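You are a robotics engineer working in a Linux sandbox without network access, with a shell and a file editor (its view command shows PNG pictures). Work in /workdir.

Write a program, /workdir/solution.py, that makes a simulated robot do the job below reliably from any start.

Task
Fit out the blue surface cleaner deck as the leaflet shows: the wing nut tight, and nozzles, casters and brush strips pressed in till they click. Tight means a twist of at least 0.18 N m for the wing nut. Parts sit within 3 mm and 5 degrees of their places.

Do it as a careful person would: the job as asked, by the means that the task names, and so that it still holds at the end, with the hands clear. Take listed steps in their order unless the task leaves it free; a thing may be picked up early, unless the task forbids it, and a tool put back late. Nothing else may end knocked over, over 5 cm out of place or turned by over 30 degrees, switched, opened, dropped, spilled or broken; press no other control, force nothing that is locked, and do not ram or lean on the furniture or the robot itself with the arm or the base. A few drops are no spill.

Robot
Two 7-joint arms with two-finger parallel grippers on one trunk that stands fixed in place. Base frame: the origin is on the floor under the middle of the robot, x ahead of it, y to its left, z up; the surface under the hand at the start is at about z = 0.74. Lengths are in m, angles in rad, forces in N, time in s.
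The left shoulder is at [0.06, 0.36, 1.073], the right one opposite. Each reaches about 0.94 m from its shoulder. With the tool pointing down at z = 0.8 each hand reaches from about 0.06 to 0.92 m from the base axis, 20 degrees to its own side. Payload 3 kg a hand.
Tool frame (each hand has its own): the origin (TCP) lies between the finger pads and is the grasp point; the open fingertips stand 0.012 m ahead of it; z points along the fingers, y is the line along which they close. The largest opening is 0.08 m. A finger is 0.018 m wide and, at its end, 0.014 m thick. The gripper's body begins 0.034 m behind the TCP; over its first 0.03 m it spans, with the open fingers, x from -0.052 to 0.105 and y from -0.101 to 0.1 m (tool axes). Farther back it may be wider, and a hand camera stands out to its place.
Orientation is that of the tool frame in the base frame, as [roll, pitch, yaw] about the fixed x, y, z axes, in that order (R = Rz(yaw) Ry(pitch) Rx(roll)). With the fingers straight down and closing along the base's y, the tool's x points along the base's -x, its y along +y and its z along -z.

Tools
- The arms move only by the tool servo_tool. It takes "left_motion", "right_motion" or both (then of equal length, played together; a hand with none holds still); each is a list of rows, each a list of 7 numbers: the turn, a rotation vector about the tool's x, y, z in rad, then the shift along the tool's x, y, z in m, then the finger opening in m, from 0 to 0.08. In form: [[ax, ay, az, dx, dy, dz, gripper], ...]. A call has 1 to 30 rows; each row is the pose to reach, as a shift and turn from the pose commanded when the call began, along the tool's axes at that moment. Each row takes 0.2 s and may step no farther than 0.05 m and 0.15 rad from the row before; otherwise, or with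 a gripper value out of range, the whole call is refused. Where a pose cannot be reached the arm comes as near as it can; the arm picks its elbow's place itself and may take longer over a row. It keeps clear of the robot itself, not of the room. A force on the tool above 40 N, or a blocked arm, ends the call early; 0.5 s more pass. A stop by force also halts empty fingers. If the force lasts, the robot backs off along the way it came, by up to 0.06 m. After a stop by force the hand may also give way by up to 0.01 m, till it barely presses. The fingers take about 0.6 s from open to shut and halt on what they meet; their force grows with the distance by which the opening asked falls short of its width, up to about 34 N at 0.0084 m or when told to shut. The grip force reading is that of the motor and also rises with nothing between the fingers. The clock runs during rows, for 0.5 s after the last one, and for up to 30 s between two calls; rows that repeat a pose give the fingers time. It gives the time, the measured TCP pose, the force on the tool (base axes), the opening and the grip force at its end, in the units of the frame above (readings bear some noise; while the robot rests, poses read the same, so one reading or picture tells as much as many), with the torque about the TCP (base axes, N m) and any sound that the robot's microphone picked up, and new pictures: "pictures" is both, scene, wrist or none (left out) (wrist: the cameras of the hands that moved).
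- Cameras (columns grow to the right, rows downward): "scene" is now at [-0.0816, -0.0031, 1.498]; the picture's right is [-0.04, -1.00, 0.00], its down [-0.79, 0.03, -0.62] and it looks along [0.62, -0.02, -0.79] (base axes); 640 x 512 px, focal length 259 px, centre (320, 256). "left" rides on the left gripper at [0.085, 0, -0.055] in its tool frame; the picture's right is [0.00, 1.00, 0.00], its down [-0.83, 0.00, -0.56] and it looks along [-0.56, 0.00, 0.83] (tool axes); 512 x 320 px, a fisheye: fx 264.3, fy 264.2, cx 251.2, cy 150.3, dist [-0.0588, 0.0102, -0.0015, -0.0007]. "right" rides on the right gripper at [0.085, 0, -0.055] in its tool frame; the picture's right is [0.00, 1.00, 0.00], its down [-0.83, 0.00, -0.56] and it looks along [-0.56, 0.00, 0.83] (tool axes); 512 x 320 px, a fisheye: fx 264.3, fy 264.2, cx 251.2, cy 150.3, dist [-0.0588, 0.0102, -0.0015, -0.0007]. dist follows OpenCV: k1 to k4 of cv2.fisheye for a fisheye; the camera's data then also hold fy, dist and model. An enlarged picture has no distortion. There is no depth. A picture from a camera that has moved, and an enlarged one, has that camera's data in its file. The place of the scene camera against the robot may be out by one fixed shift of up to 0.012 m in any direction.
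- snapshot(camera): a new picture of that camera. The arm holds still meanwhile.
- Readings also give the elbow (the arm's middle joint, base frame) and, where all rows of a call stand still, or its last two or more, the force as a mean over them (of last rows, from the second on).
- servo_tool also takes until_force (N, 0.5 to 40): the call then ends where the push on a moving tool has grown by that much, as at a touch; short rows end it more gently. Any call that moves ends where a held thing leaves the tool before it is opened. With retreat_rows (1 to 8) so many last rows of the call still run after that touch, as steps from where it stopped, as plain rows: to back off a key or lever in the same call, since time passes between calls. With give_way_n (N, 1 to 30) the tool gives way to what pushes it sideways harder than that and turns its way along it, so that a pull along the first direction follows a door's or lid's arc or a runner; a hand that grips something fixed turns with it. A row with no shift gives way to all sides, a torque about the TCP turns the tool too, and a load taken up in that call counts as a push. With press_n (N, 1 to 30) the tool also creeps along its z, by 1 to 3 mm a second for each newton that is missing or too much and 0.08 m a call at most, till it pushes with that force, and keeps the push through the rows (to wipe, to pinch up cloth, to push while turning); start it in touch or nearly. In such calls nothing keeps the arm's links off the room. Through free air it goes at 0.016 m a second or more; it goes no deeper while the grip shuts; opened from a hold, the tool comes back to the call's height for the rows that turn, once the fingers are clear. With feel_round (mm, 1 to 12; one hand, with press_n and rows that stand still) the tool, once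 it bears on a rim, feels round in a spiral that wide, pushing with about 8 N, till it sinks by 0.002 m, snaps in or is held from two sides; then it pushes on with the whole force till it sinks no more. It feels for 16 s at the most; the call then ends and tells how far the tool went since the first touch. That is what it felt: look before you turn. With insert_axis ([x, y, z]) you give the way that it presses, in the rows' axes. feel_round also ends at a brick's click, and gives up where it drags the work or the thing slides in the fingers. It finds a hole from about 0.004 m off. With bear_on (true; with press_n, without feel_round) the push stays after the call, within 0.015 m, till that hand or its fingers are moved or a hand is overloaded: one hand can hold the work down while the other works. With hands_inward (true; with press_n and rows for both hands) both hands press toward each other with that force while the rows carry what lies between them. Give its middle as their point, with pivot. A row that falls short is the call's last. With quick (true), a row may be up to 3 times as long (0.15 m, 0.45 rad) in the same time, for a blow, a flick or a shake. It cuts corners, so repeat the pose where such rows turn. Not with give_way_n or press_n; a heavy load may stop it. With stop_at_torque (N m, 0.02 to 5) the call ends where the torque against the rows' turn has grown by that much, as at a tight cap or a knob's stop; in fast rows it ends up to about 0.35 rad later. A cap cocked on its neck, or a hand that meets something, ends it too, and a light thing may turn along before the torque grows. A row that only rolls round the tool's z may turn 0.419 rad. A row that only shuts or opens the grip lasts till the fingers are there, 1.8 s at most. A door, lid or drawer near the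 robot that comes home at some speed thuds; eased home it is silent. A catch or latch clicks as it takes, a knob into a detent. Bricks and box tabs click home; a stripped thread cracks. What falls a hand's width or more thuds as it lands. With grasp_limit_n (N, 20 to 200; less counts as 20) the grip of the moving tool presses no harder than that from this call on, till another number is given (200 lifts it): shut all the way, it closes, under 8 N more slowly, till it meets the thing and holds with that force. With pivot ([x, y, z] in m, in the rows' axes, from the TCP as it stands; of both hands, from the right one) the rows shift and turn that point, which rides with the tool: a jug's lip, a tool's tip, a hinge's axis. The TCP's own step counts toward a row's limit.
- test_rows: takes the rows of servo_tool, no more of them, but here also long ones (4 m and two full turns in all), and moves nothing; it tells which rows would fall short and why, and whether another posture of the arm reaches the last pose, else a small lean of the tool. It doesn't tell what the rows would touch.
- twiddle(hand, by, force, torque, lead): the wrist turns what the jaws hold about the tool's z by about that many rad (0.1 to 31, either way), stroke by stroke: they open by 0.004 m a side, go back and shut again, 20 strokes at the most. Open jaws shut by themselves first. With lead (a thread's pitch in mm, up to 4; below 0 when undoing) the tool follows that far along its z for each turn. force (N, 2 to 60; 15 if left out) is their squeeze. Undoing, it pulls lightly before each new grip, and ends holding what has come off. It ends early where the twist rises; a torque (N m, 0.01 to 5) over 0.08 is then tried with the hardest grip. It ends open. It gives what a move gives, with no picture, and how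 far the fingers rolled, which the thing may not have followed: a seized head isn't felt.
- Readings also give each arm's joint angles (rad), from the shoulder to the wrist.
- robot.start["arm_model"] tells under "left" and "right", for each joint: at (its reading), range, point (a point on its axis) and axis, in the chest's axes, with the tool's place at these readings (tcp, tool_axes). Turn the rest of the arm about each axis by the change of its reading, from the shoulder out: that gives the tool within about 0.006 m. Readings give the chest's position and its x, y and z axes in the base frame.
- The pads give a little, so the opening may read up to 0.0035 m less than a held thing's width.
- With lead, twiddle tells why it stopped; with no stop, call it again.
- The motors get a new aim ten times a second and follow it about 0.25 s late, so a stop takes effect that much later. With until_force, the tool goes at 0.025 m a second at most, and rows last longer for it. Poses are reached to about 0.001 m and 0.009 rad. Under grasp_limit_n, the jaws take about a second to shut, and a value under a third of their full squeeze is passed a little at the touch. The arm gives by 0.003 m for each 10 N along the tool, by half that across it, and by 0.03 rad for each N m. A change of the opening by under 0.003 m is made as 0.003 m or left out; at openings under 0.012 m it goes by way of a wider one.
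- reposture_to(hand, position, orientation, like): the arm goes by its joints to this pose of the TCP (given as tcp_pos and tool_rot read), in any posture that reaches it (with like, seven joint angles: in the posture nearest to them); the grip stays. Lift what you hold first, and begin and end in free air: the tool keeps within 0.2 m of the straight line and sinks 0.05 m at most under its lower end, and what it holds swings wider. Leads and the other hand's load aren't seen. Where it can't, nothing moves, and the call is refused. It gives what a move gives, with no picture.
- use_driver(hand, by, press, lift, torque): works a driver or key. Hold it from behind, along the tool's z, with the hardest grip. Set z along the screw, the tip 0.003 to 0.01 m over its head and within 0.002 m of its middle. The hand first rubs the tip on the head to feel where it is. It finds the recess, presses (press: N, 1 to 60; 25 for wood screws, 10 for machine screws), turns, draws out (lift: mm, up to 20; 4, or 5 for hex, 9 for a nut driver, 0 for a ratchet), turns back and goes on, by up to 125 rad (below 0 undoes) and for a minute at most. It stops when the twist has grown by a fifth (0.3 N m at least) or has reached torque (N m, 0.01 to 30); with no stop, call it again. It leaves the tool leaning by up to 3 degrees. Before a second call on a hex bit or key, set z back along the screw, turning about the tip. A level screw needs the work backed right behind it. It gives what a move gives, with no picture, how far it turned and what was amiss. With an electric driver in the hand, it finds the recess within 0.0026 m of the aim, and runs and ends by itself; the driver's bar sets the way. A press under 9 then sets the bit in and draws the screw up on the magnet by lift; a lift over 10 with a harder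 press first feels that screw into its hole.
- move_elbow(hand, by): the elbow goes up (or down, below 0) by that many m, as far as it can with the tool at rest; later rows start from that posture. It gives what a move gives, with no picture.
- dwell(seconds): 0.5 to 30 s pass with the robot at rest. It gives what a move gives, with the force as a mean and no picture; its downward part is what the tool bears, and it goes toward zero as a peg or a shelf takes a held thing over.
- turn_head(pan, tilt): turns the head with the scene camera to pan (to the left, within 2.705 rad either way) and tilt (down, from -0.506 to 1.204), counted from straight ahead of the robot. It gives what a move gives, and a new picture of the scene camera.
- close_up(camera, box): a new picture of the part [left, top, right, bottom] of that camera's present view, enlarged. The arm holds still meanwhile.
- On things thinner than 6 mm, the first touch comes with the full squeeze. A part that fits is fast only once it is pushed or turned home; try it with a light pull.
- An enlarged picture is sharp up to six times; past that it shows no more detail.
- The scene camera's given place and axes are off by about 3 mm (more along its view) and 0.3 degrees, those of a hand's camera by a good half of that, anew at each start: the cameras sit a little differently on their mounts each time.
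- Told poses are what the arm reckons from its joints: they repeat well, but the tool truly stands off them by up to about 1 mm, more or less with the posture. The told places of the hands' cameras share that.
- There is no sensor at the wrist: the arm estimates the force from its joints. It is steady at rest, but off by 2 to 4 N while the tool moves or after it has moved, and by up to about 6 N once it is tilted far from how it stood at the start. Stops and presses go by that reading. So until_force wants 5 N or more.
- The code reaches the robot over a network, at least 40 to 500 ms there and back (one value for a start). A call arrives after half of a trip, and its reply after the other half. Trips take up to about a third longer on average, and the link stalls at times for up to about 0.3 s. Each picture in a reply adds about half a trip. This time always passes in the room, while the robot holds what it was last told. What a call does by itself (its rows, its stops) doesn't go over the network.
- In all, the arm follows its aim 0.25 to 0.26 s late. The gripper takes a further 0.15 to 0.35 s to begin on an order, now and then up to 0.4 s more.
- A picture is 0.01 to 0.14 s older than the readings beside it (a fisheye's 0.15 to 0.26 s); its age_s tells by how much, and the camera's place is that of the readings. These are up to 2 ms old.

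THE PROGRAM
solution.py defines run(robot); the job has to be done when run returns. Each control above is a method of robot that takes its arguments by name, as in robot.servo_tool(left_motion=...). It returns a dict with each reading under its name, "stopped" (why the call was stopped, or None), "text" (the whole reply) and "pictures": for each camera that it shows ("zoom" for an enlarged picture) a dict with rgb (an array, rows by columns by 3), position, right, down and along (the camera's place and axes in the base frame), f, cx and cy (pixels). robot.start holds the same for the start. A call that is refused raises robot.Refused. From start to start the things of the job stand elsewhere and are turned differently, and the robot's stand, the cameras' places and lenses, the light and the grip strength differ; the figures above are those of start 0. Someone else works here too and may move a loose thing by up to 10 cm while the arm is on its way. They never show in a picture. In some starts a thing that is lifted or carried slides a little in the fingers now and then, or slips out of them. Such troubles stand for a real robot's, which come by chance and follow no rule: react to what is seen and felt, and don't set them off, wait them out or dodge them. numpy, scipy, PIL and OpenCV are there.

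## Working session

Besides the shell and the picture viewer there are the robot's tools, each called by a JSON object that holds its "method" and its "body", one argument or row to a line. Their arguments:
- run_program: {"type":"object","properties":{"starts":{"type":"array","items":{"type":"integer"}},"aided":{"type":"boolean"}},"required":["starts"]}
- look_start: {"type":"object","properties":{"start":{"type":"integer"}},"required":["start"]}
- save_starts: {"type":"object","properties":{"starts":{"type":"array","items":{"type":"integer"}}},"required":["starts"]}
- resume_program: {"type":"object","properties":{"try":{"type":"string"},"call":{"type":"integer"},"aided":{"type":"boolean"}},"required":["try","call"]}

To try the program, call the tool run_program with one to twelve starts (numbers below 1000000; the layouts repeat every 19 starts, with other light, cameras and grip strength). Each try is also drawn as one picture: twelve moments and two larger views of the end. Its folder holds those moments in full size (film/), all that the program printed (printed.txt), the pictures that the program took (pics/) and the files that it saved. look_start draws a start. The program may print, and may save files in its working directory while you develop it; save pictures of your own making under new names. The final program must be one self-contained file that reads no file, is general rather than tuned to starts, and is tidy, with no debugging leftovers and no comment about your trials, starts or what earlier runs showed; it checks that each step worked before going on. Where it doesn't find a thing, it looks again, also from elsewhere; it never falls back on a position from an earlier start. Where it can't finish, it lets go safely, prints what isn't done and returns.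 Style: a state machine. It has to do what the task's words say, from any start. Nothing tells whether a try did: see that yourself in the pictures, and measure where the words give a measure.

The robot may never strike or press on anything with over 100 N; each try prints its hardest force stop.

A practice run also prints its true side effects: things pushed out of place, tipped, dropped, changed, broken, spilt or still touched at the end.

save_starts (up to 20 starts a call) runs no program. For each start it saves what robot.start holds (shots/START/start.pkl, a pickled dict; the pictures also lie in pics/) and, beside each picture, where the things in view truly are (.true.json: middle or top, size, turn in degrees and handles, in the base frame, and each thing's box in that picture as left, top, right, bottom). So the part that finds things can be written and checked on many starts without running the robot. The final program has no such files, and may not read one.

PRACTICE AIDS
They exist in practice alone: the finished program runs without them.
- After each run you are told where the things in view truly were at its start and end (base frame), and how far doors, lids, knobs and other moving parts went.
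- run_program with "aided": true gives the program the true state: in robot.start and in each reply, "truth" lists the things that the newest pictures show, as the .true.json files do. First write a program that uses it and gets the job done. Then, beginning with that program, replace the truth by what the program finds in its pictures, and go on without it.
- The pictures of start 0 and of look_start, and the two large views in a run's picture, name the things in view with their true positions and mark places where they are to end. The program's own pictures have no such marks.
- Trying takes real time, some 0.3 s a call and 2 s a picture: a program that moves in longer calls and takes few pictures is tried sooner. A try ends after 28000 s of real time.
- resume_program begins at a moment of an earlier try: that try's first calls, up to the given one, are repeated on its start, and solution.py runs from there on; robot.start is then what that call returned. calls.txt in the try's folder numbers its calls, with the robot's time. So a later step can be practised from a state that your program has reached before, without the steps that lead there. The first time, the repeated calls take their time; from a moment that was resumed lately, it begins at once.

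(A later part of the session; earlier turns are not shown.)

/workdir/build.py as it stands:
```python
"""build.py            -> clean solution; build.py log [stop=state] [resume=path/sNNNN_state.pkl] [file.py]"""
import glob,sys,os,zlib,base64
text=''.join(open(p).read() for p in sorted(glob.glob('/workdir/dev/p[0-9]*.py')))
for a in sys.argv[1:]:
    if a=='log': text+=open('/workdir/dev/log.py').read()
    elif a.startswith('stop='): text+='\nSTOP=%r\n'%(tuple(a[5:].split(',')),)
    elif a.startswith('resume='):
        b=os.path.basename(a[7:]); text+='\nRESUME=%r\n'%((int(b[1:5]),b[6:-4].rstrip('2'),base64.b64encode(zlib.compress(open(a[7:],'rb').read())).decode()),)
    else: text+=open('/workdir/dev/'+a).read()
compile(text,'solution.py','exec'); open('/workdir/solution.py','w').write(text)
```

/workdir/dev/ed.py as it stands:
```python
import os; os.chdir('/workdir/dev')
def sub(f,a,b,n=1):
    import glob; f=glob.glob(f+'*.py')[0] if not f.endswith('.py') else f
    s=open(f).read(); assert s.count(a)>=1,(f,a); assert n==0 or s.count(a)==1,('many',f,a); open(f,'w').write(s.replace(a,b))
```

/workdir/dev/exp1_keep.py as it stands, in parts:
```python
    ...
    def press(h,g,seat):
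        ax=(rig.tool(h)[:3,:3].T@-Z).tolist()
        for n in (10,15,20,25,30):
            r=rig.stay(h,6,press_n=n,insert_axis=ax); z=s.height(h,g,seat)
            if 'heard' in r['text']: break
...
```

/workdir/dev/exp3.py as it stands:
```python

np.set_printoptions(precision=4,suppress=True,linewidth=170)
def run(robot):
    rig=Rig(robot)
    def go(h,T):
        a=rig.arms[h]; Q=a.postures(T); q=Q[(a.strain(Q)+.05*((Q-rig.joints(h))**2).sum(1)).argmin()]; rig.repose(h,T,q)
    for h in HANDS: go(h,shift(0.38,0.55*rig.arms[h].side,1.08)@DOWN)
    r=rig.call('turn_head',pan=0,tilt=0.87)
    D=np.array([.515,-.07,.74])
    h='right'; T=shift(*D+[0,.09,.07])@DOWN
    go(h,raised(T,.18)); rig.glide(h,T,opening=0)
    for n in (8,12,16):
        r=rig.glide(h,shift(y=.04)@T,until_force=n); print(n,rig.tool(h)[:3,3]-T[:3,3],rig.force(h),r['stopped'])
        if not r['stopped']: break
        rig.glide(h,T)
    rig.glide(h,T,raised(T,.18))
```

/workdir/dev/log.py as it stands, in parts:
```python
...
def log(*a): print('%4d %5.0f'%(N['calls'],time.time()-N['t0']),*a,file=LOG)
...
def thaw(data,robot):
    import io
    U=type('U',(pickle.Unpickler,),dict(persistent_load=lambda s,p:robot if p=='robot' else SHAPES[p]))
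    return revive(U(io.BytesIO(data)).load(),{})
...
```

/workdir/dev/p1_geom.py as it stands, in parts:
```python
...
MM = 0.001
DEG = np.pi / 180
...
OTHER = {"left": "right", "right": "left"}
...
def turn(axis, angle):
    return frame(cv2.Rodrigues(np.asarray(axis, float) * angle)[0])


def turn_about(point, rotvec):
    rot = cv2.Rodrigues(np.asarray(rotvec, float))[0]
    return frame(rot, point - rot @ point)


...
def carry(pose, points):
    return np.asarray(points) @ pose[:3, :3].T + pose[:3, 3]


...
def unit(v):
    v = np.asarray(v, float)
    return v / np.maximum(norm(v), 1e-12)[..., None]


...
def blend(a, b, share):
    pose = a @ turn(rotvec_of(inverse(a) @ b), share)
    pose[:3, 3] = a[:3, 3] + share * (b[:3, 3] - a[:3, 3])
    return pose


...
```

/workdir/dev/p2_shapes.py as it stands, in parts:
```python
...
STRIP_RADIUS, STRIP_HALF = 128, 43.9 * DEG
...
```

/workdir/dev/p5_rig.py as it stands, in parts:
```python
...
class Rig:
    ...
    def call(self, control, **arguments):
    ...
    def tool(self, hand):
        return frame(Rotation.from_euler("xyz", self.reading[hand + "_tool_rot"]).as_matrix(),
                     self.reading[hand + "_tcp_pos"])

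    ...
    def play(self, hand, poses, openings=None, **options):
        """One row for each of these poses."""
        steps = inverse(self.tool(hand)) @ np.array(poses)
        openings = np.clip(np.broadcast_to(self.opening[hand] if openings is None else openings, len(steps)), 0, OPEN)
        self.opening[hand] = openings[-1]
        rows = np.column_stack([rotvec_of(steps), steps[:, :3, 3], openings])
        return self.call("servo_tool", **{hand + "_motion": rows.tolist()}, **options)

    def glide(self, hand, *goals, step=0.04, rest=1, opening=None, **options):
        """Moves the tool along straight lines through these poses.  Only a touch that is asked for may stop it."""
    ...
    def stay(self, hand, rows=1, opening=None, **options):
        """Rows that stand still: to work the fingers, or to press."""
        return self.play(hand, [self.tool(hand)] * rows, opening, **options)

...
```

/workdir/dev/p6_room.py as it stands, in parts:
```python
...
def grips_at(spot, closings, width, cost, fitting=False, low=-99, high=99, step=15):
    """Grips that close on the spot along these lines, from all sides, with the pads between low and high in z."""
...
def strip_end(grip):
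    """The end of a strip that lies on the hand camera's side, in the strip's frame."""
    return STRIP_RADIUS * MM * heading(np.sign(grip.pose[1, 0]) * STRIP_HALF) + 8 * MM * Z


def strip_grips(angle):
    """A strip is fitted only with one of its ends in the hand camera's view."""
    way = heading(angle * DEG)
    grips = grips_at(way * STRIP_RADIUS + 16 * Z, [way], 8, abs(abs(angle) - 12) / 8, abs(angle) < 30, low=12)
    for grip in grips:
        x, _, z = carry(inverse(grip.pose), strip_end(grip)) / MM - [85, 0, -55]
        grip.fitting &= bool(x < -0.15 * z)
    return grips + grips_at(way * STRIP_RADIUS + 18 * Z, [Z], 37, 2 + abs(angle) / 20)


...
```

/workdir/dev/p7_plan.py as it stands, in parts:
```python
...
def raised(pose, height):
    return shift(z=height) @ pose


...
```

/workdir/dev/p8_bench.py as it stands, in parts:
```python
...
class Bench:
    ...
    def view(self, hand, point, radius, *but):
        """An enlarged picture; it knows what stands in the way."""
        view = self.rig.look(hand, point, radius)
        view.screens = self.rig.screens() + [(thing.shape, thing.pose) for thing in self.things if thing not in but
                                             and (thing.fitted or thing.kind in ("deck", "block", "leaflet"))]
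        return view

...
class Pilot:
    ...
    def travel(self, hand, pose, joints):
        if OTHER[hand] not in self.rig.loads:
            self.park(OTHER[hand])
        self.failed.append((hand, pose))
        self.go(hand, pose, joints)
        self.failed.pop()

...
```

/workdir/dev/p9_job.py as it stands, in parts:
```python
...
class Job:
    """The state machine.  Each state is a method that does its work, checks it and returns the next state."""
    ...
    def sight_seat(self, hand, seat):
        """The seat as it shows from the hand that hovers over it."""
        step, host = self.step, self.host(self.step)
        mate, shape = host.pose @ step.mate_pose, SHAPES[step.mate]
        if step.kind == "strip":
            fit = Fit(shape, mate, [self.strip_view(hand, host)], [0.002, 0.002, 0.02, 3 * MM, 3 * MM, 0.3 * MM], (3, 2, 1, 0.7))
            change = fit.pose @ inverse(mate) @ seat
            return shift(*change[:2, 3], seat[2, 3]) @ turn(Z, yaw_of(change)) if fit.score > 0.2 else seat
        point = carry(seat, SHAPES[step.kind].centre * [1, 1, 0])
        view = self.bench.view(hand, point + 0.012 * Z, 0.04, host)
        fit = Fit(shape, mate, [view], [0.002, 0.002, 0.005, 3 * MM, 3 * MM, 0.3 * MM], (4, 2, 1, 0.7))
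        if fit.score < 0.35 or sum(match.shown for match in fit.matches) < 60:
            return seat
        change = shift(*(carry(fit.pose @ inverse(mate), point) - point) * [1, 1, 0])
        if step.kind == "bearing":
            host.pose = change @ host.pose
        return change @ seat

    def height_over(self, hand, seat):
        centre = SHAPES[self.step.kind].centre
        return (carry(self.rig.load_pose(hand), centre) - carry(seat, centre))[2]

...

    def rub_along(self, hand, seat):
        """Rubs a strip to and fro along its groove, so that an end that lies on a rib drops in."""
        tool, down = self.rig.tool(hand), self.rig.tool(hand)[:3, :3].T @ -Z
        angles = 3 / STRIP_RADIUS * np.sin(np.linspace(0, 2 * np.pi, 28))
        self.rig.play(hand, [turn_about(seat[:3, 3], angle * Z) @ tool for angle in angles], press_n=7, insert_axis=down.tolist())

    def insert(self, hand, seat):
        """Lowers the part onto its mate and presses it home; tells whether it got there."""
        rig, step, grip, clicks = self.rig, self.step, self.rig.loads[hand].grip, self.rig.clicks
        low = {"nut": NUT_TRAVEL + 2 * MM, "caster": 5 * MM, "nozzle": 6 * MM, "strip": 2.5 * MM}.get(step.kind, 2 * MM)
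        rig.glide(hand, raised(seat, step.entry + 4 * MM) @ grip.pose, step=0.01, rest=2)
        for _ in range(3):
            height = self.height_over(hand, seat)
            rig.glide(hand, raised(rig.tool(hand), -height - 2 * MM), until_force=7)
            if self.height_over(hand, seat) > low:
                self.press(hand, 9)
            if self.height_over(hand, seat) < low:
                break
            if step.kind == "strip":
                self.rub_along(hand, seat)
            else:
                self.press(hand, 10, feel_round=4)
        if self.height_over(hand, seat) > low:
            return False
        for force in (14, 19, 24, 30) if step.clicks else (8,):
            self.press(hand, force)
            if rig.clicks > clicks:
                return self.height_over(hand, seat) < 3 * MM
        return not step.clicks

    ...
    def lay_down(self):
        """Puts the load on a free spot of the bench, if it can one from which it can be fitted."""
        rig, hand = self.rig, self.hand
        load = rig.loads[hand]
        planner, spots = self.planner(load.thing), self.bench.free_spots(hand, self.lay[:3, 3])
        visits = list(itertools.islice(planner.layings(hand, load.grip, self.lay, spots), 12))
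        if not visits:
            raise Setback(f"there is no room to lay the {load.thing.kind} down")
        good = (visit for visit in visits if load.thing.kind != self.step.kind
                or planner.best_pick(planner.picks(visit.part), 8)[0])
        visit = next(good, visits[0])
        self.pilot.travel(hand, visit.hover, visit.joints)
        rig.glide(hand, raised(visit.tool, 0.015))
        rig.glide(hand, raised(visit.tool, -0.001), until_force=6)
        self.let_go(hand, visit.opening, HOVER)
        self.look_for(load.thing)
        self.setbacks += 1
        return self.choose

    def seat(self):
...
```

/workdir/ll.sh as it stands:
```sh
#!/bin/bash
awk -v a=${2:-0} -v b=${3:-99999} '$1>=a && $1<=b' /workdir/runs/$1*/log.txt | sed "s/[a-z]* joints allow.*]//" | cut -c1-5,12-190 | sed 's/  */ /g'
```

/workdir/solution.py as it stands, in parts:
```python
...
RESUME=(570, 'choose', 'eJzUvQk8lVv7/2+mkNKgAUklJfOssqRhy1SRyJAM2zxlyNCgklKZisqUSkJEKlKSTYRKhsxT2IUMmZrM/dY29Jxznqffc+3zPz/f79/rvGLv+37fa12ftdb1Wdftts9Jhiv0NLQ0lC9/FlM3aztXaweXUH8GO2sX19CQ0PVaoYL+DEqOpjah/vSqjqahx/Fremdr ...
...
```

View /workdir/runs/034_start1/film.png

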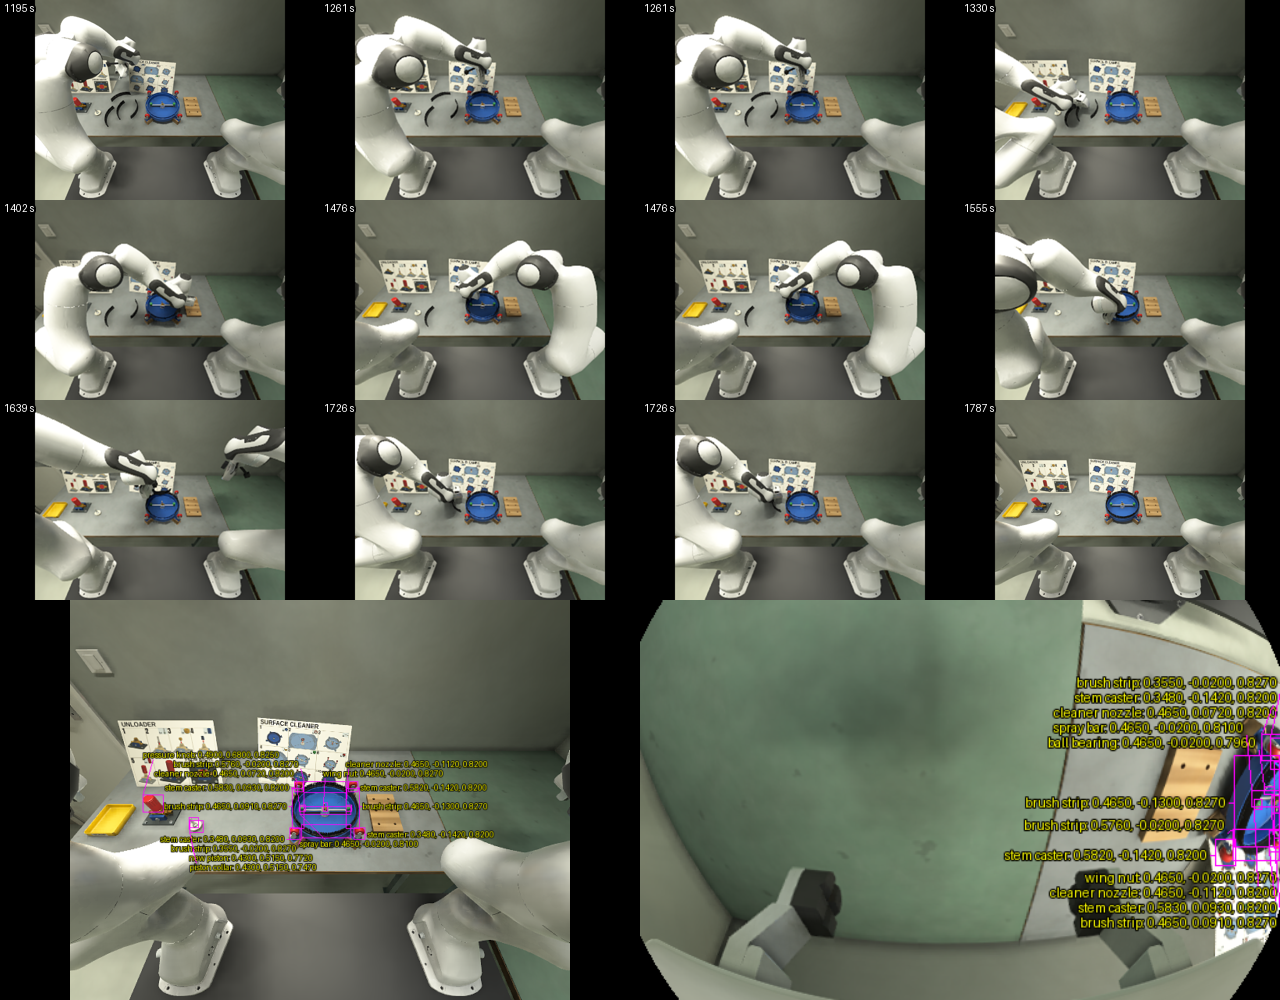

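```bash
cd /workdir; ./ll.sh 034_start1 680 850 | cut -c1-150 | grep -E "==|##|over|in hand|seat moved|press_n|until" | uniq | sed 's/stopped in row.*/STOP/; s/ j7 [-0-9.]*//; s/servo //; s/dt [0-9.]* //'
```

```text
 682 in hand [-0. 0.5 0.2] [ 0.3 1. -0.8]
 683 seat moved [-0.2 -0.2 0. ]
 684 over 15.6 [-0. 0.5] [-0.1 0.1 -0.3]
 685 r {'until_force': 7} [0.5177, 0.0957, 0.8333] F [-0.7, -1.1, 3.0] Tz 0.09 w 0.0076 STOP
 685 over 1.1 [-0.3 0.5] [-0.1 0.1 -0.2]
 686 r {'press_n': 14} [0.5178, 0.096, 0.8323] F [-3.3, -4.2, 14.0] Tz 0.22 w 0.0076 
 687 r {'press_n': 19} [0.5179, 0.0963, 0.8323] F [-4.7, -6.0, 18.3] Tz 0.27 w 0.0076 
 688 r {'press_n': 24} [0.5179, 0.0963, 0.8322] F [-6.3, -5.9, 23.9] Tz 0.24 w 0.0076 
 689 r {'press_n': 30} [0.5179, 0.0963, 0.8322] F [-8.4, -8.1, 30.0] Tz 0.22 w 0.0076 
 689 over -0.2 [ 0.2 -0.1] [-0.2 0. -0. ]
 690 r {'until_force': 15} [0.5178, 0.0961, 0.8445] F [1.2, -1.0, 0.3] Tz -0.03 w 0.0076 
 690 ## seat: the strip did not go home
 690 == recover
 691 in hand [-0. 0.3 -0.9] [-0. -0.8 -0.4]
 691 == route
 691 == seat strip right tilt 1 cost 1.5 at [0.518, 0.096, 0.832] spot [117.0, -52.0, 16.0] w 8 
 693 in hand [-0.7 0.1 -0. ] [ 0.3 -0.8 -0.1]
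 694 seat moved [-0.9 0.2 0. ]
 695 over 15.1 [-0. -0.3] [-0. -0. 0.2]
 696 r {'until_force': 7} [0.5188, 0.0963, 0.8408] F [0.9, 0.7, 1.3] Tz 0.07 w 0.0076 STOP
 696 over 8.5 [ 0.3 -0.3] [-0. -0. 0.2]
 697 r {'press_n': 9} [0.519, 0.0966, 0.8403] F [-1.0, -1.6, 7.5] Tz 0.06 w 0.0076 
 697 over 7.6 [ 0.4 -0.8] [-0.4 0.3 0.2]
 698 r {'press_n': 7} [0.518, 0.096, 0.8332] F [-1.9, -3.0, 7.3] Tz 0.2 w 0.0076 
 698 over 1.1 [0.3 1. ] [ 0.3 -0.4 0. ]
 699 r {'until_force': 7} [0.5182, 0.0962, 0.8327] F [-2.3, -4.4, 12.6] Tz 0.28 w 0.0076 
 699 over 0.9 [0.3 0.4] [ 0.6 -0.4 0.2]
 700 r {'press_n': 14} [0.5182, 0.0964, 0.8322] F [-0.9, -4.4, 13.2] Tz 0.31 w 0.0076 
 701 r {'press_n': 19} [0.5184, 0.0965, 0.8321] F [-3.7, -4.7, 18.7] Tz 0.32 w 0.0076 
 702 r {'press_n': 24} [0.5182, 0.0964, 0.832] F [-7.4, -7.9, 23.0] Tz 0.34 w 0.0076 heard: snap
 702 over -0.4 [0.7 0.4] [ 0. -0.7 0.1]
 706 ## strip fitted
 706 == next_step
 706 == choose
 706 == pick strip left tilt 0 cost 1.9 at [0.449, 0.421, 0.764] spot [117.0, -52.0, 16.0] w 8 
 718 ## pick: the strip lies otherwise than it seemed
 718 == recover
 718 == choose
 718 == pick strip left tilt 15 cost 1.8 at [0.446, 0.422, 0.766] spot [117.0, -52.0, 16.0] w 8 
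 722 l {'until_force': 10} [0.4455, 0.4221, 0.7667] F [1.2, 0.0, -0.2] Tz -0.19 w 0.0239 
 724 == route
 724 == seat strip left tilt 15 cost 2.2 at [0.349, 0.033, 0.835] spot [117.0, -52.0, 16.0] w 8 
 732 in hand [ 1.1 -0.1 -1.5] [ 0.4 0.8 -0.2]
 733 seat moved [-0.1 0.4 0. ]
 734 over 15.2 [-1.1 -1. ] [-0. -0. 0.2]
 735 l {'until_force': 7} [0.349, 0.0317, 0.8449] F [1.1, 0.3, -2.3] Tz -0.05 w 0.0078 STOP
 735 over 11.4 [-0.9 -0.4] [-0. -0. 0.2]
 736 l {'press_n': 9} [0.3486, 0.0311, 0.841] F [-0.7, -0.1, 7.6] Tz -0.06 w 0.0078 
 736 over 7.5 [-0.6 0.3] [-0.2 0.6 0.1]
 737 l {'press_n': 7} [0.3488, 0.0315, 0.841] F [-1.4, 2.8, 7.4] Tz -0.05 w 0.0078 
 737 over 7.8 [-0.6 0.5] [ 0.2 0.4 -0. ]
 738 l {'until_force': 7} [0.3487, 0.0315, 0.841] F [1.3, 0.2, -0.3] Tz -0.03 w 0.0078 STOP
 738 over 7.8 [-0.5 0.3] [0.2 0.2 0.1]
 739 l {'press_n': 9} [0.3486, 0.0314, 0.8408] F [-1.5, 2.1, 9.5] Tz -0.04 w 0.0078 
 739 over 7.6 [-0.5 0.3] [0.2 0.5 0.1]
 740 l {'press_n': 7} [0.3489, 0.0315, 0.841] F [-2.4, 1.6, 5.9] Tz -0.12 w 0.0078 
 740 over 8.0 [-0.5 0.9] [ 0.5 0.2 -0.2]
 741 l {'until_force': 7} [0.3488, 0.0315, 0.8409] F [-0.2, 1.2, -1.2] Tz -0.09 w 0.0078 STOP
 741 over 7.9 [-0.5 0.6] [ 0.5 0.2 -0.1]
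 742 l {'press_n': 9} [0.3486, 0.0315, 0.8406] F [-3.7, 3.4, 8.9] Tz -0.09 w 0.0078 
 742 over 7.7 [-0.5 0.6] [ 0.5 0.7 -0. ]
 743 l {'press_n': 7} [0.3488, 0.0315, 0.8408] F [-1.5, 2.0, 7.6] Tz -0.1 w 0.0078 
 743 over 7.7 [-0.3 1.1] [ 0.4 0.2 -0.3]
 744 l {'until_force': 15} [0.3489, 0.0314, 0.8552] F [1.5, 0.0, -3.0] Tz -0.16 w 0.0078 
 744 ## seat: the strip did not go home
 744 == recover
 745 in hand [-7.9 0.3 0.9] [-0.7 9.2 0.3]
 745 == route
 745 == hand_over cost 2.4 spot [125.0, 27.0, 16.0] w 8
 754 in hand [ 6.5 -0.5 2. ] [ 1.1 -5.5 -0.6]
 757 ## hand_over: the strip has slid in the fingers
 757 == recover
 758 in hand [-11.2 -0.5 -1.2] [-0.3 5.5 0.5]
 758 == route
 758 == hand_over cost 2.4 spot [125.0, 27.0, 16.0] w 8
 764 in hand [-0.3 0.1 0.9] [-0.3 0. 0.1]
 767 r {'until_force': 10} [0.4524, -0.0428, 0.9868] F [0.8, -5.3, 5.7] Tz 0.06 w 0.0202 
 773 ## hand_over: the right hand did not get hold of the strip
 773 == recover
 773 == lay_down
 777 l {'until_force': 6} [0.5529, 0.2483, 0.7663] F [2.3, 1.2, -2.0] Tz 0.01 w 0.0078 STOP
 786 == choose
 786 == search
 792 == choose
 792 == search
 795 == choose
 795 == search
 801 == choose
 801 == pick strip left tilt 0 cost 0.1 at [0.528, 0.243, 0.764] spot [125.0, -27.0, 16.0] w 8 
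 807 l {'until_force': 10} [0.5275, 0.2426, 0.7639] F [0.2, 0.0, -1.7] Tz -0.05 w 0.0239 
 809 == route
 809 == seat strip left tilt 0 cost 0.1 at [0.341, 0.006, 0.833] spot [125.0, -27.0, 16.0] w 8 
 814 in hand [-0. 0.1 -0.3] [0.3 0.5 0.4]
 815 seat moved [-0.1 0.4 0. ]
 816 over 14.9 [0.2 0.8] [0.2 0.2 0. ]
 817 l {'until_force': 7} [0.3403, 0.0063, 0.8337] F [1.8, 0.0, 0.7] Tz -0.07 w 0.0078 STOP
 817 over 1.8 [-0. 0.8] [0.1 0.2 0. ]
 818 l {'press_n': 14} [0.341, 0.0056, 0.8326] F [-1.3, 3.4, 13.0] Tz -0.12 w 0.0078 
 819 l {'press_n': 19} [0.341, 0.0056, 0.8325] F [-0.2, 3.4, 18.8] Tz -0.13 w 0.0078 
 820 l {'press_n': 24} [0.341, 0.0056, 0.8324] F [-1.2, 4.9, 24.0] Tz -0.12 w 0.0078 
 821 l {'press_n': 30} [0.341, 0.0056, 0.8324] F [-2.3, 6.4, 29.3] Tz -0.11 w 0.0078 
 821 over 0.6 [-0.8 1.3] [0.3 0.3 0.1]
 822 l {'until_force': 15} [0.3402, 0.0064, 0.8454] F [1.0, 0.7, -2.5] Tz -0.12 w 0.0078 
 822 ## seat: the strip did not go home
 822 == recover
 823 in hand [0.3 0. 0. ] [ 0.2 0.2 -0. ]
 823 == route
 823 == seat strip left tilt 1 cost 0.1 at [0.34, 0.006, 0.832] spot [125.0, -27.0, 16.0] w 8 
 825 in hand [ 0.8 -0.1 -1.1] [ 0.2 -0.3 0.2]
 826 seat moved [-0.3 0.2 0. ]
 827 over 14.5 [0.4 0.1] [ 0.3 -0.2 -0.1]
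 828 l {'until_force': 7} [0.3399, 0.0061, 0.8331] F [1.1, 1.8, -0.5] Tz -0.16 w 0.0078 STOP
 828 over 2.1 [ 0.1 -0.3] [-0.2 -0.2 -0.1]
 829 l {'press_n': 14} [0.3403, 0.0057, 0.8322] F [-2.3, 5.7, 15.9] Tz -0.22 w 0.0078 heard: snap
 829 over 1.2 [-0.3 -0.1] [-0.1 -0.3 0. ]
 833 ## strip fitted
 833 == next_step
 833 == final_check
 838 ## a nut no longer shows in its place
 838 == finish
 838 ## all parts are fitted
```

```bash
cd /workdir/dev; cat > x_a.py <<'E'
def exp(s):
    rig=s.rig; h=s.hand; rig.call('dwell',seconds=.5); T=rig.tool(h); seat=s.visit.part
    o=OTHER[h]
    pv=carry(seat,STRIP_RADIUS*MM*X)
    for name,ax,a in (('ends down',Y,-1.5),('ends down',Y,-3),('ends up',Y,1.5),('ends up',Y,3),('pitch',X,2),('pitch',X,-2),('yaw',Z,1),('yaw',Z,-1)):
        log(name,a); G=turn_about(pv,seat[:3,:3]@ax*a*DEG)@T; here=rig.tool(h)
        down=here[:3,:3].T@-Z
        rig.play(h,[blend(here,G,min(1,k/4)) for k in range(1,9)],press_n=19,insert_axis=down.tolist()); s.height_over(h,seat); log('     torque',rig.reading[h+'_ft_torque'])
        if rig.clicks>c0: break
def run2(robot):
    global c0
    N['calls'],name,data=RESUME; job=thaw(zlib.decompress(base64.b64decode(data)),robot); c0=job.rig.clicks; exp(job)
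E
cd ..; python build.py log resume=runs/034_start1/s0620_recover.pkl x_a.py
```

```text
(no output)
```

{"method": "resume_program", "body": {
  "try": "034_start1",
  "call": 619
}}

```text
start 1: the program ran to its end; ended at 1315 s after 2 calls; force stops 0; side effects: sc deck is still touched; sc brush2 is still touched; picture: runs/035_start1/film.png
truly, at the start (base frame, m): ball bearing middle [0.356, -0.334, 0.744], turned -69.0 degrees; spray bar middle [0.552, -0.438, 0.749], turned -160.0 degrees; wing nut middle [0.324, -0.455, 0.747], turned 77.0 degrees; cleaner nozzle middle [0.415, -0.423, 0.75], turned -177.0 degrees; cleaner nozzle middle [0.291, -0.288, 0.75], turned -30.0 degrees; stem caster middle [0.671, -0.199, 0.753], turned -35.0 degrees; stem caster middle [0.732, -0.295, 0.753], turned 112.0 degrees; stem caster middle [0.382, -0.189, 0.753], turned 91.0 degrees; stem caster middle [0.27, -0.182, 0.753], turned 23.0 degrees; brush strip middle [0.398, 0.415, 0.758], turned 1.0 degrees; brush strip middle [0.469, 0.21, 0.758], turned 176.0 degrees; brush strip middle [0.46, 0.288, 0.758], turned 0.0 degrees; brush strip middle [0.46, 0.338, 0.758], turned 0.0 degrees; leaflet middle [0.749, 0.08, 0.873], turned -99.0 degrees; cleaner deck middle [0.465, -0.02, 0.79], turned -90.0 degrees; parts block middle [0.495, -0.275, 0.751], turned -90.0 degrees
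truly, at the end (base frame, m): ball bearing middle [0.465, -0.021, 0.796], turned 111.0 degrees; spray bar middle [0.465, -0.021, 0.81], turned -90.0 degrees; wing nut middle [0.465, -0.021, 0.827], turned 17.0 degrees; cleaner nozzle middle [0.465, 0.071, 0.82], turned 158.0 degrees; stem caster middle [0.348, -0.143, 0.82], turned -90.0 degrees; stem caster middle [0.583, -0.143, 0.82], turned -90.0 degrees; stem caster middle [0.348, 0.092, 0.82], turned -90.0 degrees; stem caster middle [0.582, 0.092, 0.82], turned -90.0 degrees; brush strip middle [0.398, 0.415, 0.758], turned 1.0 degrees; brush strip middle [0.469, 0.21, 0.758], turned 176.0 degrees; brush strip middle [0.465, -0.132, 0.827], turned -179.0 degrees; brush strip middle [0.576, -0.02, 0.827], turned -91.0 degrees; cleaner deck middle [0.465, -0.021, 0.79], turned -90.0 degrees; parts block middle [0.495, -0.275, 0.751], turned -90.0 degrees; leaflet middle [0.749, 0.08, 0.873], turned -99.0 degrees; ceramic plunger middle [0.151, -0.94, 0.76], turned -180.0 degrees
```

```bash
cd /workdir; ./ll.sh 035_start1 | cut -c1-150
```

```text
 621 dwell r {'seconds': 0.5} dt -0.8 [0.3001, -0.6793, 1.0801] F [2.2, 0.3, 2.0] Tz 0.07 w 0.046 j7 -0.915 
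 621 ends down -1.5
 622 servo l {'press_n': 19} dt 2.5 [0.4403, -0.1461, 0.8323] F [-2.3, 8.1, 18.5] Tz -0.06 w 0.0078 j7 1.012 heard: snap
 622 over 1.3 [ 0.4 -1.4] [ 0.5 -0.9 1.1]
 622 torque [-0.02, 0.31, -0.06]
```

```bash
cd /workdir/dev; grep -n -i "strip" exp1_keep.py exp2.py exp3.py | head -12 | cut -c1-200; cat > x_a.py <<'E'
def exp(s):
    rig=s.rig; v=s.visit; h=v.hand
    s.pilot.travel(h,v.hover,v.joints)
    for up in (18,12,7,4,2.5,0):
        rig.glide(h,raised(v.tool,up*MM),opening=0.024); rig.stay(h,opening=0); log('tips at',12+up); rig.stay(h,opening=0.024)
    rig.glide(h,raised(v.tool,.05)); rig.stay(h,opening=0); rig.glide(h,raised(v.tool,.018),until_force=7); s.press(h,8); rig.glide(h,raised(v.tool,.05))
def run2(robot):
    N['calls'],name,data=RESUME; job=thaw(zlib.decompress(base64.b64decode(data)),robot); exp(job)
E
cd ..; python build.py log resume=runs/034_start1/s0570_pick.pkl x_a.py
```

```text
exp1_keep.py:18:    th=s.find('strip',2); h,g,seat,rise=s.bring(th,2,('left',))
```

{"method": "resume_program", "body": {
  "try": "032_start1",
  "call": 570
}}

```text
start 1: the program ran to its end; ended at 1241 s after 27 calls; force stops 1, the hardest at 40 N; side effects: none; picture: runs/036_start1/film.png
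truly, at the start (base frame, m): ball bearing middle [0.356, -0.334, 0.744], turned -69.0 degrees; spray bar middle [0.552, -0.438, 0.749], turned -160.0 degrees; wing nut middle [0.324, -0.455, 0.747], turned 77.0 degrees; cleaner nozzle middle [0.415, -0.423, 0.75], turned -177.0 degrees; cleaner nozzle middle [0.291, -0.288, 0.75], turned -30.0 degrees; stem caster middle [0.671, -0.199, 0.753], turned -35.0 degrees; stem caster middle [0.732, -0.295, 0.753], turned 112.0 degrees; stem caster middle [0.382, -0.189, 0.753], turned 91.0 degrees; stem caster middle [0.27, -0.182, 0.753], turned 23.0 degrees; brush strip middle [0.398, 0.415, 0.758], turned 1.0 degrees; brush strip middle [0.469, 0.21, 0.758], turned 176.0 degrees; brush strip middle [0.46, 0.288, 0.758], turned 0.0 degrees; brush strip middle [0.46, 0.338, 0.758], turned 0.0 degrees; leaflet middle [0.749, 0.08, 0.873], turned -99.0 degrees; cleaner deck middle [0.465, -0.02, 0.79], turned -90.0 degrees; parts block middle [0.495, -0.275, 0.751], turned -90.0 degrees
truly, at the end (base frame, m): ball bearing middle [0.465, -0.02, 0.796], turned 111.0 degrees; spray bar middle [0.465, -0.021, 0.81], turned -90.0 degrees; wing nut middle [0.465, -0.02, 0.827], turned 17.0 degrees; cleaner nozzle middle [0.465, 0.071, 0.82], turned 158.0 degrees; cleaner nozzle middle [0.465, -0.113, 0.82], turned -97.0 degrees; stem caster middle [0.348, -0.143, 0.82], turned -90.0 degrees; stem caster middle [0.582, -0.143, 0.82], turned -90.0 degrees; stem caster middle [0.348, 0.092, 0.82], turned -90.0 degrees; stem caster middle [0.582, 0.092, 0.82], turned -90.0 degrees; brush strip middle [0.398, 0.415, 0.758], turned 1.0 degrees; brush strip middle [0.469, 0.21, 0.758], turned 176.0 degrees; brush strip middle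 [0.617, 0.37, 0.758], turned -61.0 degrees; brush strip middle [0.46, 0.338, 0.758], turned -1.0 degrees; new piston middle [0.43, 0.515, 0.772], turned -90.0 degrees; piston collar middle [0.43, 0.515, 0.747], turned -90.0 degrees; pressure knob middle [0.49, 0.68, 0.825], turned -90.0 degrees
```

```bash
cd /workdir; ./ll.sh 036_start1 | cut -c1-130 | grep -B1 -E "tips|until|press"
```

```text
 575 servo l dt 1.5 [0.4329, 0.3521, 0.7822] F [1.3, -0.5, -2.1] Tz -0.05 w 0.0073 j7 1.103 
 575 tips at 30
--
 578 servo l dt 1.5 [0.4338, 0.3529, 0.7761] F [1.5, 0.7, -0.9] Tz -0.08 w 0.0076 j7 1.119 
 578 tips at 24
--
 581 servo l dt 1.6 [0.4331, 0.3522, 0.7719] F [0.9, 0.8, -1.4] Tz -0.11 w 0.0076 j7 1.127 
 581 tips at 19
--
 584 servo l dt 1.6 [0.4331, 0.3521, 0.7678] F [0.6, 1.4, -1.3] Tz 0.02 w 0.0076 j7 1.15 
 584 tips at 16
--
 587 servo l dt 1.4 [0.4331, 0.3522, 0.7667] F [1.1, 1.9, -1.3] Tz 0.0 w 0.0076 j7 1.155 
 587 tips at 14.5
--
 590 servo l dt 1.4 [0.4333, 0.3531, 0.7641] F [1.3, 0.9, -1.8] Tz -0.03 w 0.0076 j7 1.162 
 590 tips at 12
--
 593 servo l dt 1.5 [0.4334, 0.3517, 0.8138] F [0.5, 0.0, -3.2] Tz 0.05 w 0.0 j7 0.972 
 594 servo l {'until_force': 7} dt 2.2 [0.4331, 0.3519, 0.7895] F [3.1, 0.2, 0.4] Tz -0.02 w 0.0086 j7 1.059 stopped in row 2 (lef
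 595 servo l {'press_n': 8} dt 2.1 [0.4329, 0.3521, 0.7892] F [1.0, 1.1, 9.7] Tz -0.01 w 0.0 j7 1.061 
```

```bash
cd /workdir; grep -h "passed its" runs/036_start1/log.txt runs/032_start11/log.txt | cut -c1-260; ./ll.sh 036_start1 591 600 | cut -c1-200;  ./ll.sh 032_start11 249 256 | cut -c1-200; tail -8 runs/036_start1/calls.txt | cut -c1-200
```

```text
 594    27        servo l {'until_force': 7} dt 2.2 [0.4331, 0.3519, 0.7895] F [3.1, 0.2, 0.4] Tz -0.02 w 0.0086 j7 1.059 stopped in row 2 (left hand): the force on the tool passed its limit at 40 N (the readings are 
 253   556        servo r {'until_force': 6} dt 1.5 [0.4529, -0.2435, 0.7526] F [0.6, -0.9, 3.6] Tz 0.18 w 0.0196 j7 -1.349 stopped in row 2 (right hand): the force on the tool passed its limit at 40 N (the readings are
 591 servo l dt 1.5 [0.4332, 0.3531, 0.7641] F [1.2, 0.8, -1.9] Tz -0.04 w 0.0235 j7 1.162 
 592 servo l dt 1.5 [0.4335, 0.3518, 0.8138] F [1.4, 0.7, -2.2] Tz 0.08 w 0.0235 j7 0.963 
 593 servo l dt 1.5 [0.4334, 0.3517, 0.8138] F [0.5, 0.0, -3.2] Tz 0.05 w 0.0 j7 0.972 
 594 servo l {'until_force': 7} dt 2.2 [0.4331, 0.3519, 0.7895] F [3.1, 0.2, 0.4] Tz -0.02 w 0.0086 j7 1.059 stopped in row 2 (left hand): the force on the tool passed its limit
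 595 servo l {'press_n': 8} dt 2.1 [0.4329, 0.3521, 0.7892] F [1.0, 1.1, 9.7] Tz -0.01 w 0.0 j7 1.061 
 596 servo l dt 1.4 [0.4333, 0.3527, 0.8113] F [1.2, 1.5, -2.3] Tz -0.23 w 0.0 j7 0.958 
 597 servo l dt 1.4 [0.4332, 0.3524, 0.814] F [0.5, 1.9, -2.0] Tz -0.21 w 0.0 j7 0.946 
 249 servo r dt 6.2 [0.74, -0.1639, 0.9804] F [4.0, -0.5, 1.3] Tz 0.11 w 0.0196 j7 -1.588 
 250 repos r dt 2.6 [0.4535, -0.2424, 0.9806] F [1.5, -1.4, 1.5] Tz 0.29 w 0.0196 j7 -2.457 
 251 servo r dt 1.9 [0.4526, -0.2433, 0.8032] F [0.3, -0.7, 1.1] Tz -0.01 w 0.0196 j7 -1.578 
 252 servo r dt 0.9 [0.4533, -0.2426, 0.7691] F [1.3, -1.3, 1.4] Tz 0.14 w 0.0196 j7 -1.419 
 253 servo r {'until_force': 6} dt 1.5 [0.4529, -0.2435, 0.7526] F [0.6, -0.9, 3.6] Tz 0.18 w 0.0196 j7 -1.349 stopped in row 2 (right hand): the force on the tool passed its li
 254 servo r dt 1.0 [0.4529, -0.2435, 0.7526] F [0.8, -0.7, 2.8] Tz 0.2 w 0.0316 j7 -1.349 
 255 servo r dt 1.5 [0.4519, -0.2427, 0.8123] F [0.8, -0.2, 2.5] Tz 0.12 w 0.0316 j7 -1.618 
 255 - nozzle [ 0.445 -0.237 0.75 ]
 256 servo r dt 2.4 [0.4517, -0.2421, 0.9801] F [2.8, -1.2, 1.7] Tz -0.03 w 0.0316 j7 -2.475 
590 1229.6 s servo_tool
591 1231.1 s servo_tool
592 1232.6 s servo_tool
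593 1234.1 s servo_tool
594 1236.3 s servo_tool
595 1238.4 s servo_tool
596 1239.8 s servo_tool
597 1241.2 s servo_tool
```

```bash
cd /workdir/dev; python - <<'E'
from ed import *
sub('p6','''    grips = grips_at(way * STRIP_RADIUS + 16 * Z, [way], 8, abs(abs(angle) - 12) / 8, abs(angle) < 30, low=12)
''','''    grips = [grip for low, cost in ((16, 0), (25, 0.6))
             for grip in grips_at(way * STRIP_RADIUS + (low + 4) * Z, [way], 8, cost + abs(angle) / 24, abs(angle) == 12, low)]
''')
sub('p6','''"""A strip is fitted only with one of its ends in the hand camera's view."""''','''"""A strip is fitted from near its middle, with one of its ends in the hand camera's view."""''')
sub('p9','''    def rub_along(self''','''    def lead_in(self, hand, seat):
        """Puts a strip into the groove with one end first, draws that end up to its rib, and brings the rest down."""
        grip = self.rig.loads[hand].grip
        centre, end, side = seat[:3, 3], carry(seat, strip_end(grip) * [1, 1, 0]), np.sign(strip_end(grip)[1])
        poses = [turn_about(centre, side * along / STRIP_RADIUS * Z) @ turn_about(end, side * lean * DEG * unit(centre - end))
                 @ seat @ grip.pose for along, lean in ((-3, 5.5), (0.6, 5.5), (0.8, 0))]
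        self.rig.glide(hand, raised(poses[0], 0.015), step=0.01, rest=2)
        self.rig.glide(hand, *(raised(pose, 3 * MM) for pose in poses), step=0.002, until_force=15)

    def rub_along(self''')
sub('p9','''        rig.glide(hand, raised(seat, step.entry + 4 * MM) @ grip.pose, step=0.01, rest=2)
''','''        if step.kind == "strip":
            self.lead_in(hand, seat)
        else:
            rig.glide(hand, raised(seat, step.entry + 4 * MM) @ grip.pose, step=0.01, rest=2)
''')
sub('p9','''-height - 2 * MM), until_force=7)''','''-height - 2 * MM), step=0.003, until_force=7)''')
sub('p9','''raised(visit.tool, -0.001), until_force=6)''','''raised(visit.tool, -0.001), step=0.003, until_force=6)''')
E
cat > x_strip.py <<'E'
OFF=[0,1.5,0,-1.5]
_ss=Job.sight_seat
def _s2(s,hand,seat):
    r=_ss(s,hand,seat); k=sum(1 for x in s.steps if x.kind=='strip' and x.thing)
    return r@turn(Z,(OFF[k] if s.setbacks==0 else 0)/128)
Job.sight_seat=_s2
E
cd ..; python build.py log resume=/tmp/s0570_choose.pkl x_strip.py
```

```text
(no output)
```

{"method": "resume_program", "body": {
  "try": "032_start1",
  "call": 570
}}

```text
start 1: the program ran to its end; ended at 1674 s after 218 calls; force stops 0; side effects: none; picture: runs/037_start1/film.png
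truly, at the start (base frame, m): ball bearing middle [0.356, -0.334, 0.744], turned -69.0 degrees; spray bar middle [0.552, -0.438, 0.749], turned -160.0 degrees; wing nut middle [0.324, -0.455, 0.747], turned 77.0 degrees; cleaner nozzle middle [0.415, -0.423, 0.75], turned -177.0 degrees; cleaner nozzle middle [0.291, -0.288, 0.75], turned -30.0 degrees; stem caster middle [0.671, -0.199, 0.753], turned -35.0 degrees; stem caster middle [0.732, -0.295, 0.753], turned 112.0 degrees; stem caster middle [0.382, -0.189, 0.753], turned 91.0 degrees; stem caster middle [0.27, -0.182, 0.753], turned 23.0 degrees; brush strip middle [0.398, 0.415, 0.758], turned 1.0 degrees; brush strip middle [0.469, 0.21, 0.758], turned 176.0 degrees; brush strip middle [0.46, 0.288, 0.758], turned 0.0 degrees; brush strip middle [0.46, 0.338, 0.758], turned 0.0 degrees; leaflet middle [0.749, 0.08, 0.873], turned -99.0 degrees; cleaner deck middle [0.465, -0.02, 0.79], turned -90.0 degrees; parts block middle [0.495, -0.275, 0.751], turned -90.0 degrees
truly, at the end (base frame, m): ball bearing middle [0.465, -0.02, 0.796], turned 111.0 degrees; spray bar middle [0.465, -0.021, 0.81], turned -90.0 degrees; wing nut middle [0.465, -0.02, 0.827], turned 17.0 degrees; cleaner nozzle middle [0.465, 0.071, 0.82], turned 158.0 degrees; cleaner nozzle middle [0.465, -0.113, 0.82], turned -97.0 degrees; stem caster middle [0.348, -0.143, 0.82], turned -90.0 degrees; stem caster middle [0.582, -0.142, 0.82], turned -90.0 degrees; stem caster middle [0.347, 0.092, 0.82], turned -90.0 degrees; stem caster middle [0.582, 0.092, 0.82], turned -90.0 degrees; brush strip middle [0.465, 0.09, 0.827], turned 0.0 degrees; brush strip middle [0.354, -0.02, 0.827], turned 91.0 degrees; brush strip middle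 [0.465, -0.131, 0.827], turned -180.0 degrees; brush strip middle [0.576, -0.02, 0.827], turned -91.0 degrees; pressure knob middle [0.49, 0.68, 0.825], turned -90.0 degrees; new piston middle [0.43, 0.515, 0.772], turned -90.0 degrees; piston collar middle [0.43, 0.515, 0.747], turned -90.0 degrees
strip fitted
strip fitted
seat: the strip did not go home
strip fitted
hand_over: the strip has slid in the fingers
hand_over: the right hand did not get hold of the strip
hand_over: the right hand did not get hold of the strip
hand_over: the strip has slid in the fingers
strip fitted
a nut no longer shows in its place
all parts are fitted
```

```bash
cd /workdir; ./ll.sh 037_start1 | cut -c1-150 | grep -E "== (pick|seat)|##|over|in hand|seat moved|press_n|until_force': 15" | uniq | sed 's/stopped in row.*/STOP/; s/ j7 [-0-9.]*//; s/servo //; s/dt [0-9.]* //' | head -70
```

```text
 570 == pick strip left tilt 0 cost 1.1 at [0.433, 0.352, 0.768] spot [125.0, 27.0, 20.0] w 8 
 578 == seat strip left tilt 0 cost 0.5 at [0.591, 0.006, 0.837] spot [125.0, 27.0, 20.0] w 8 
 583 in hand [-0. 0.2 -0.3] [-1.4 -1. -0.3]
 584 seat moved [-0.5 0.2 0. ]
 586 l {'until_force': 15} [0.5908, 0.0063, 0.8396] F [2.0, 0.8, -0.3] Tz 0.11 w 0.0076 
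 586 over 2.7 [0.1 0.5] [-0.2 -0.3 -0. ]
 587 over 1.4 [ 0.6 -0.3] [-0.6 -0.5 0.1]
 588 l {'press_n': 14} [0.591, 0.0059, 0.837] F [-5.4, 4.5, 13.6] Tz -0.04 w 0.0078 
 589 l {'press_n': 19} [0.5907, 0.0063, 0.8363] F [-8.7, 8.2, 19.8] Tz -0.07 w 0.0078 heard: snap
 589 over -0.4 [ 0.1 -0.1] [-0.6 -0.4 0.1]
 593 ## strip fitted
 593 == pick strip left tilt 0 cost 0.6 at [0.643, 0.353, 0.768] spot [125.0, -27.0, 20.0] w 8 
 603 == seat strip left tilt 0 cost 0.5 at [0.44, -0.145, 0.837] spot [125.0, -27.0, 20.0] w 8 
 607 in hand [ 0.7 0.1 -1. ] [0.2 0.9 0.4]
 608 seat moved [-0.1 0.1 0. ]
 610 l {'until_force': 15} [0.4408, -0.1459, 0.838] F [0.4, 1.5, -2.5] Tz -0.14 w 0.0078 
 610 over 2.4 [ 0.1 -0.4] [ 0. -0.3 -0.1]
 611 over 1.9 [ 0.1 -0.5] [-0.2 -0.3 -0.1]
 612 l {'press_n': 14} [0.4412, -0.1463, 0.8364] F [-2.8, 5.7, 15.1] Tz -0.19 w 0.0078 
 613 l {'press_n': 19} [0.4408, -0.1458, 0.8362] F [-4.1, 8.2, 18.4] Tz -0.2 w 0.0078 heard: snap
 613 over 0.5 [-0.1 -0.8] [-0.2 -0.3 0. ]
 617 ## strip fitted
 617 == pick strip left tilt 30 cost 1.6 at [0.449, 0.421, 0.771] spot [117.0, -52.0, 20.0] w 8 
 628 == hand_over cost 2.6 spot [125.0, 27.0, 20.0] w 8
 637 in hand [ 0.2 -0.9 -1.9] [ 1.5 -0. 0.6]
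 647 in hand [ 0.8 -0.3 -1.2] [0.6 0.5 0.3]
 647 == seat strip right tilt 16 cost 1.1 at [0.439, 0.105, 0.838] spot [125.0, 27.0, 20.0] w 8 
 651 in hand [ 0.1 -0. 0.3] [-0.2 0.2 0.1]
 652 seat moved [ 0. -0.4 0. ]
 654 r {'until_force': 15} [0.4383, 0.1039, 0.8419] F [1.0, -2.8, 2.7] Tz 0.12 w 0.0076 
 654 over 3.4 [-0.4 0.3] [-0.2 -0.1 0.1]
 655 over 3.2 [-0.5 0.5] [-0. 0. 0.]
 656 r {'press_n': 9} [0.4383, 0.1039, 0.8415] F [0.3, -3.3, 9.0] Tz 0.13 w 0.0076 
 656 over 3.0 [-0.5 0.6] [-0.1 0. -0.1]
 657 r {'press_n': 7} [0.4387, 0.1041, 0.8416] F [-0.8, -2.8, 7.4] Tz -0.09 w 0.0076 
 657 over 3.1 [-0.5 0.8] [-0. 0.1 -0.3]
 658 over 3.2 [-0.5 0.8] [-0. 0.1 -0.2]
 659 r {'press_n': 9} [0.4386, 0.1041, 0.8416] F [0.0, -3.5, 9.7] Tz 0.11 w 0.0076 
 659 over 3.1 [-0.5 0.9] [-0. 0.1 -0.3]
 660 r {'press_n': 7} [0.4387, 0.1041, 0.8416] F [-0.6, -2.0, 6.1] Tz 0.04 w 0.0076 
 660 over 3.1 [-0.5 1. ] [-0. 0.1 -0.4]
 661 over 3.2 [-0.5 0.6] [ 0. 0.1 -0.2]
 662 r {'press_n': 9} [0.4387, 0.1041, 0.8416] F [-0.9, -2.3, 9.4] Tz 0.02 w 0.0076 
 662 over 3.1 [-0.5 0.7] [-0.1 0.1 -0.3]
 663 r {'press_n': 7} [0.4387, 0.1042, 0.8416] F [-0.5, -1.9, 5.7] Tz 0.02 w 0.0076 
 663 over 3.1 [-0.6 1.4] [-0.1 0.2 -0.6]
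 664 r {'until_force': 15} [0.439, 0.1043, 0.8618] F [1.3, 0.2, -0.5] Tz 0.01 w 0.0076 
 664 ## seat: the strip did not go home
 664 == recover
 665 in hand [-0.1 0. 0.4] [-0.4 0.2 0.2]
 665 == seat strip right tilt 16 cost 1.1 at [0.439, 0.105, 0.839] spot [125.0, 27.0, 20.0] w 8 
 667 in hand [-0. -0. 0.2] [-0. 0. -0.]
 668 seat moved [-1.1 -0.4 0. ]
 670 r {'until_force': 15} [0.4374, 0.1038, 0.842] F [2.2, -1.0, 0.8] Tz 0.08 w 0.0076 
 670 over 3.2 [-0.6 0.2] [-0.1 -0.3 0.2]
 671 over 2.8 [-0.3 0. ] [-0. -0.4 0.3]
 672 r {'press_n': 9} [0.438, 0.1043, 0.8412] F [0.2, -3.4, 10.1] Tz 0.08 w 0.0076 
 672 over 2.4 [-0.1 -0.3] [-0. -0.3 0.2]
 673 r {'press_n': 14} [0.4381, 0.1044, 0.841] F [-0.4, -5.0, 14.1] Tz 0.03 w 0.0076 
 674 r {'press_n': 19} [0.4379, 0.1037, 0.8401] F [-1.3, -8.0, 19.0] Tz 0.09 w 0.0076 heard: snap
 674 over 1.3 [-0.6 -0.1] [-0.1 -0.4 0.2]
 678 ## strip fitted
 678 == pick strip left tilt 30 cost 2.0 at [0.542, 0.21, 0.771] spot [104.0, 75.0, 20.0] w 8 
 691 == hand_over cost 2.7 spot [125.0, -27.0, 20.0] w 8
 700 in hand [-4.2 0.2 0.8] [-0.2 0.2 0.4]
 703 ## hand_over: the strip has slid in the fingers
 703 == recover
 704 in hand [ 12.3 -0. -10.1] [-0.6 -0.8 -0.2]
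 704 == hand_over cost 4.7 spot [125.0, -27.0, 29.0] w 8
 709 in hand [-0.1 0.1 0.2] [-0.1 -0. -0.1]
```

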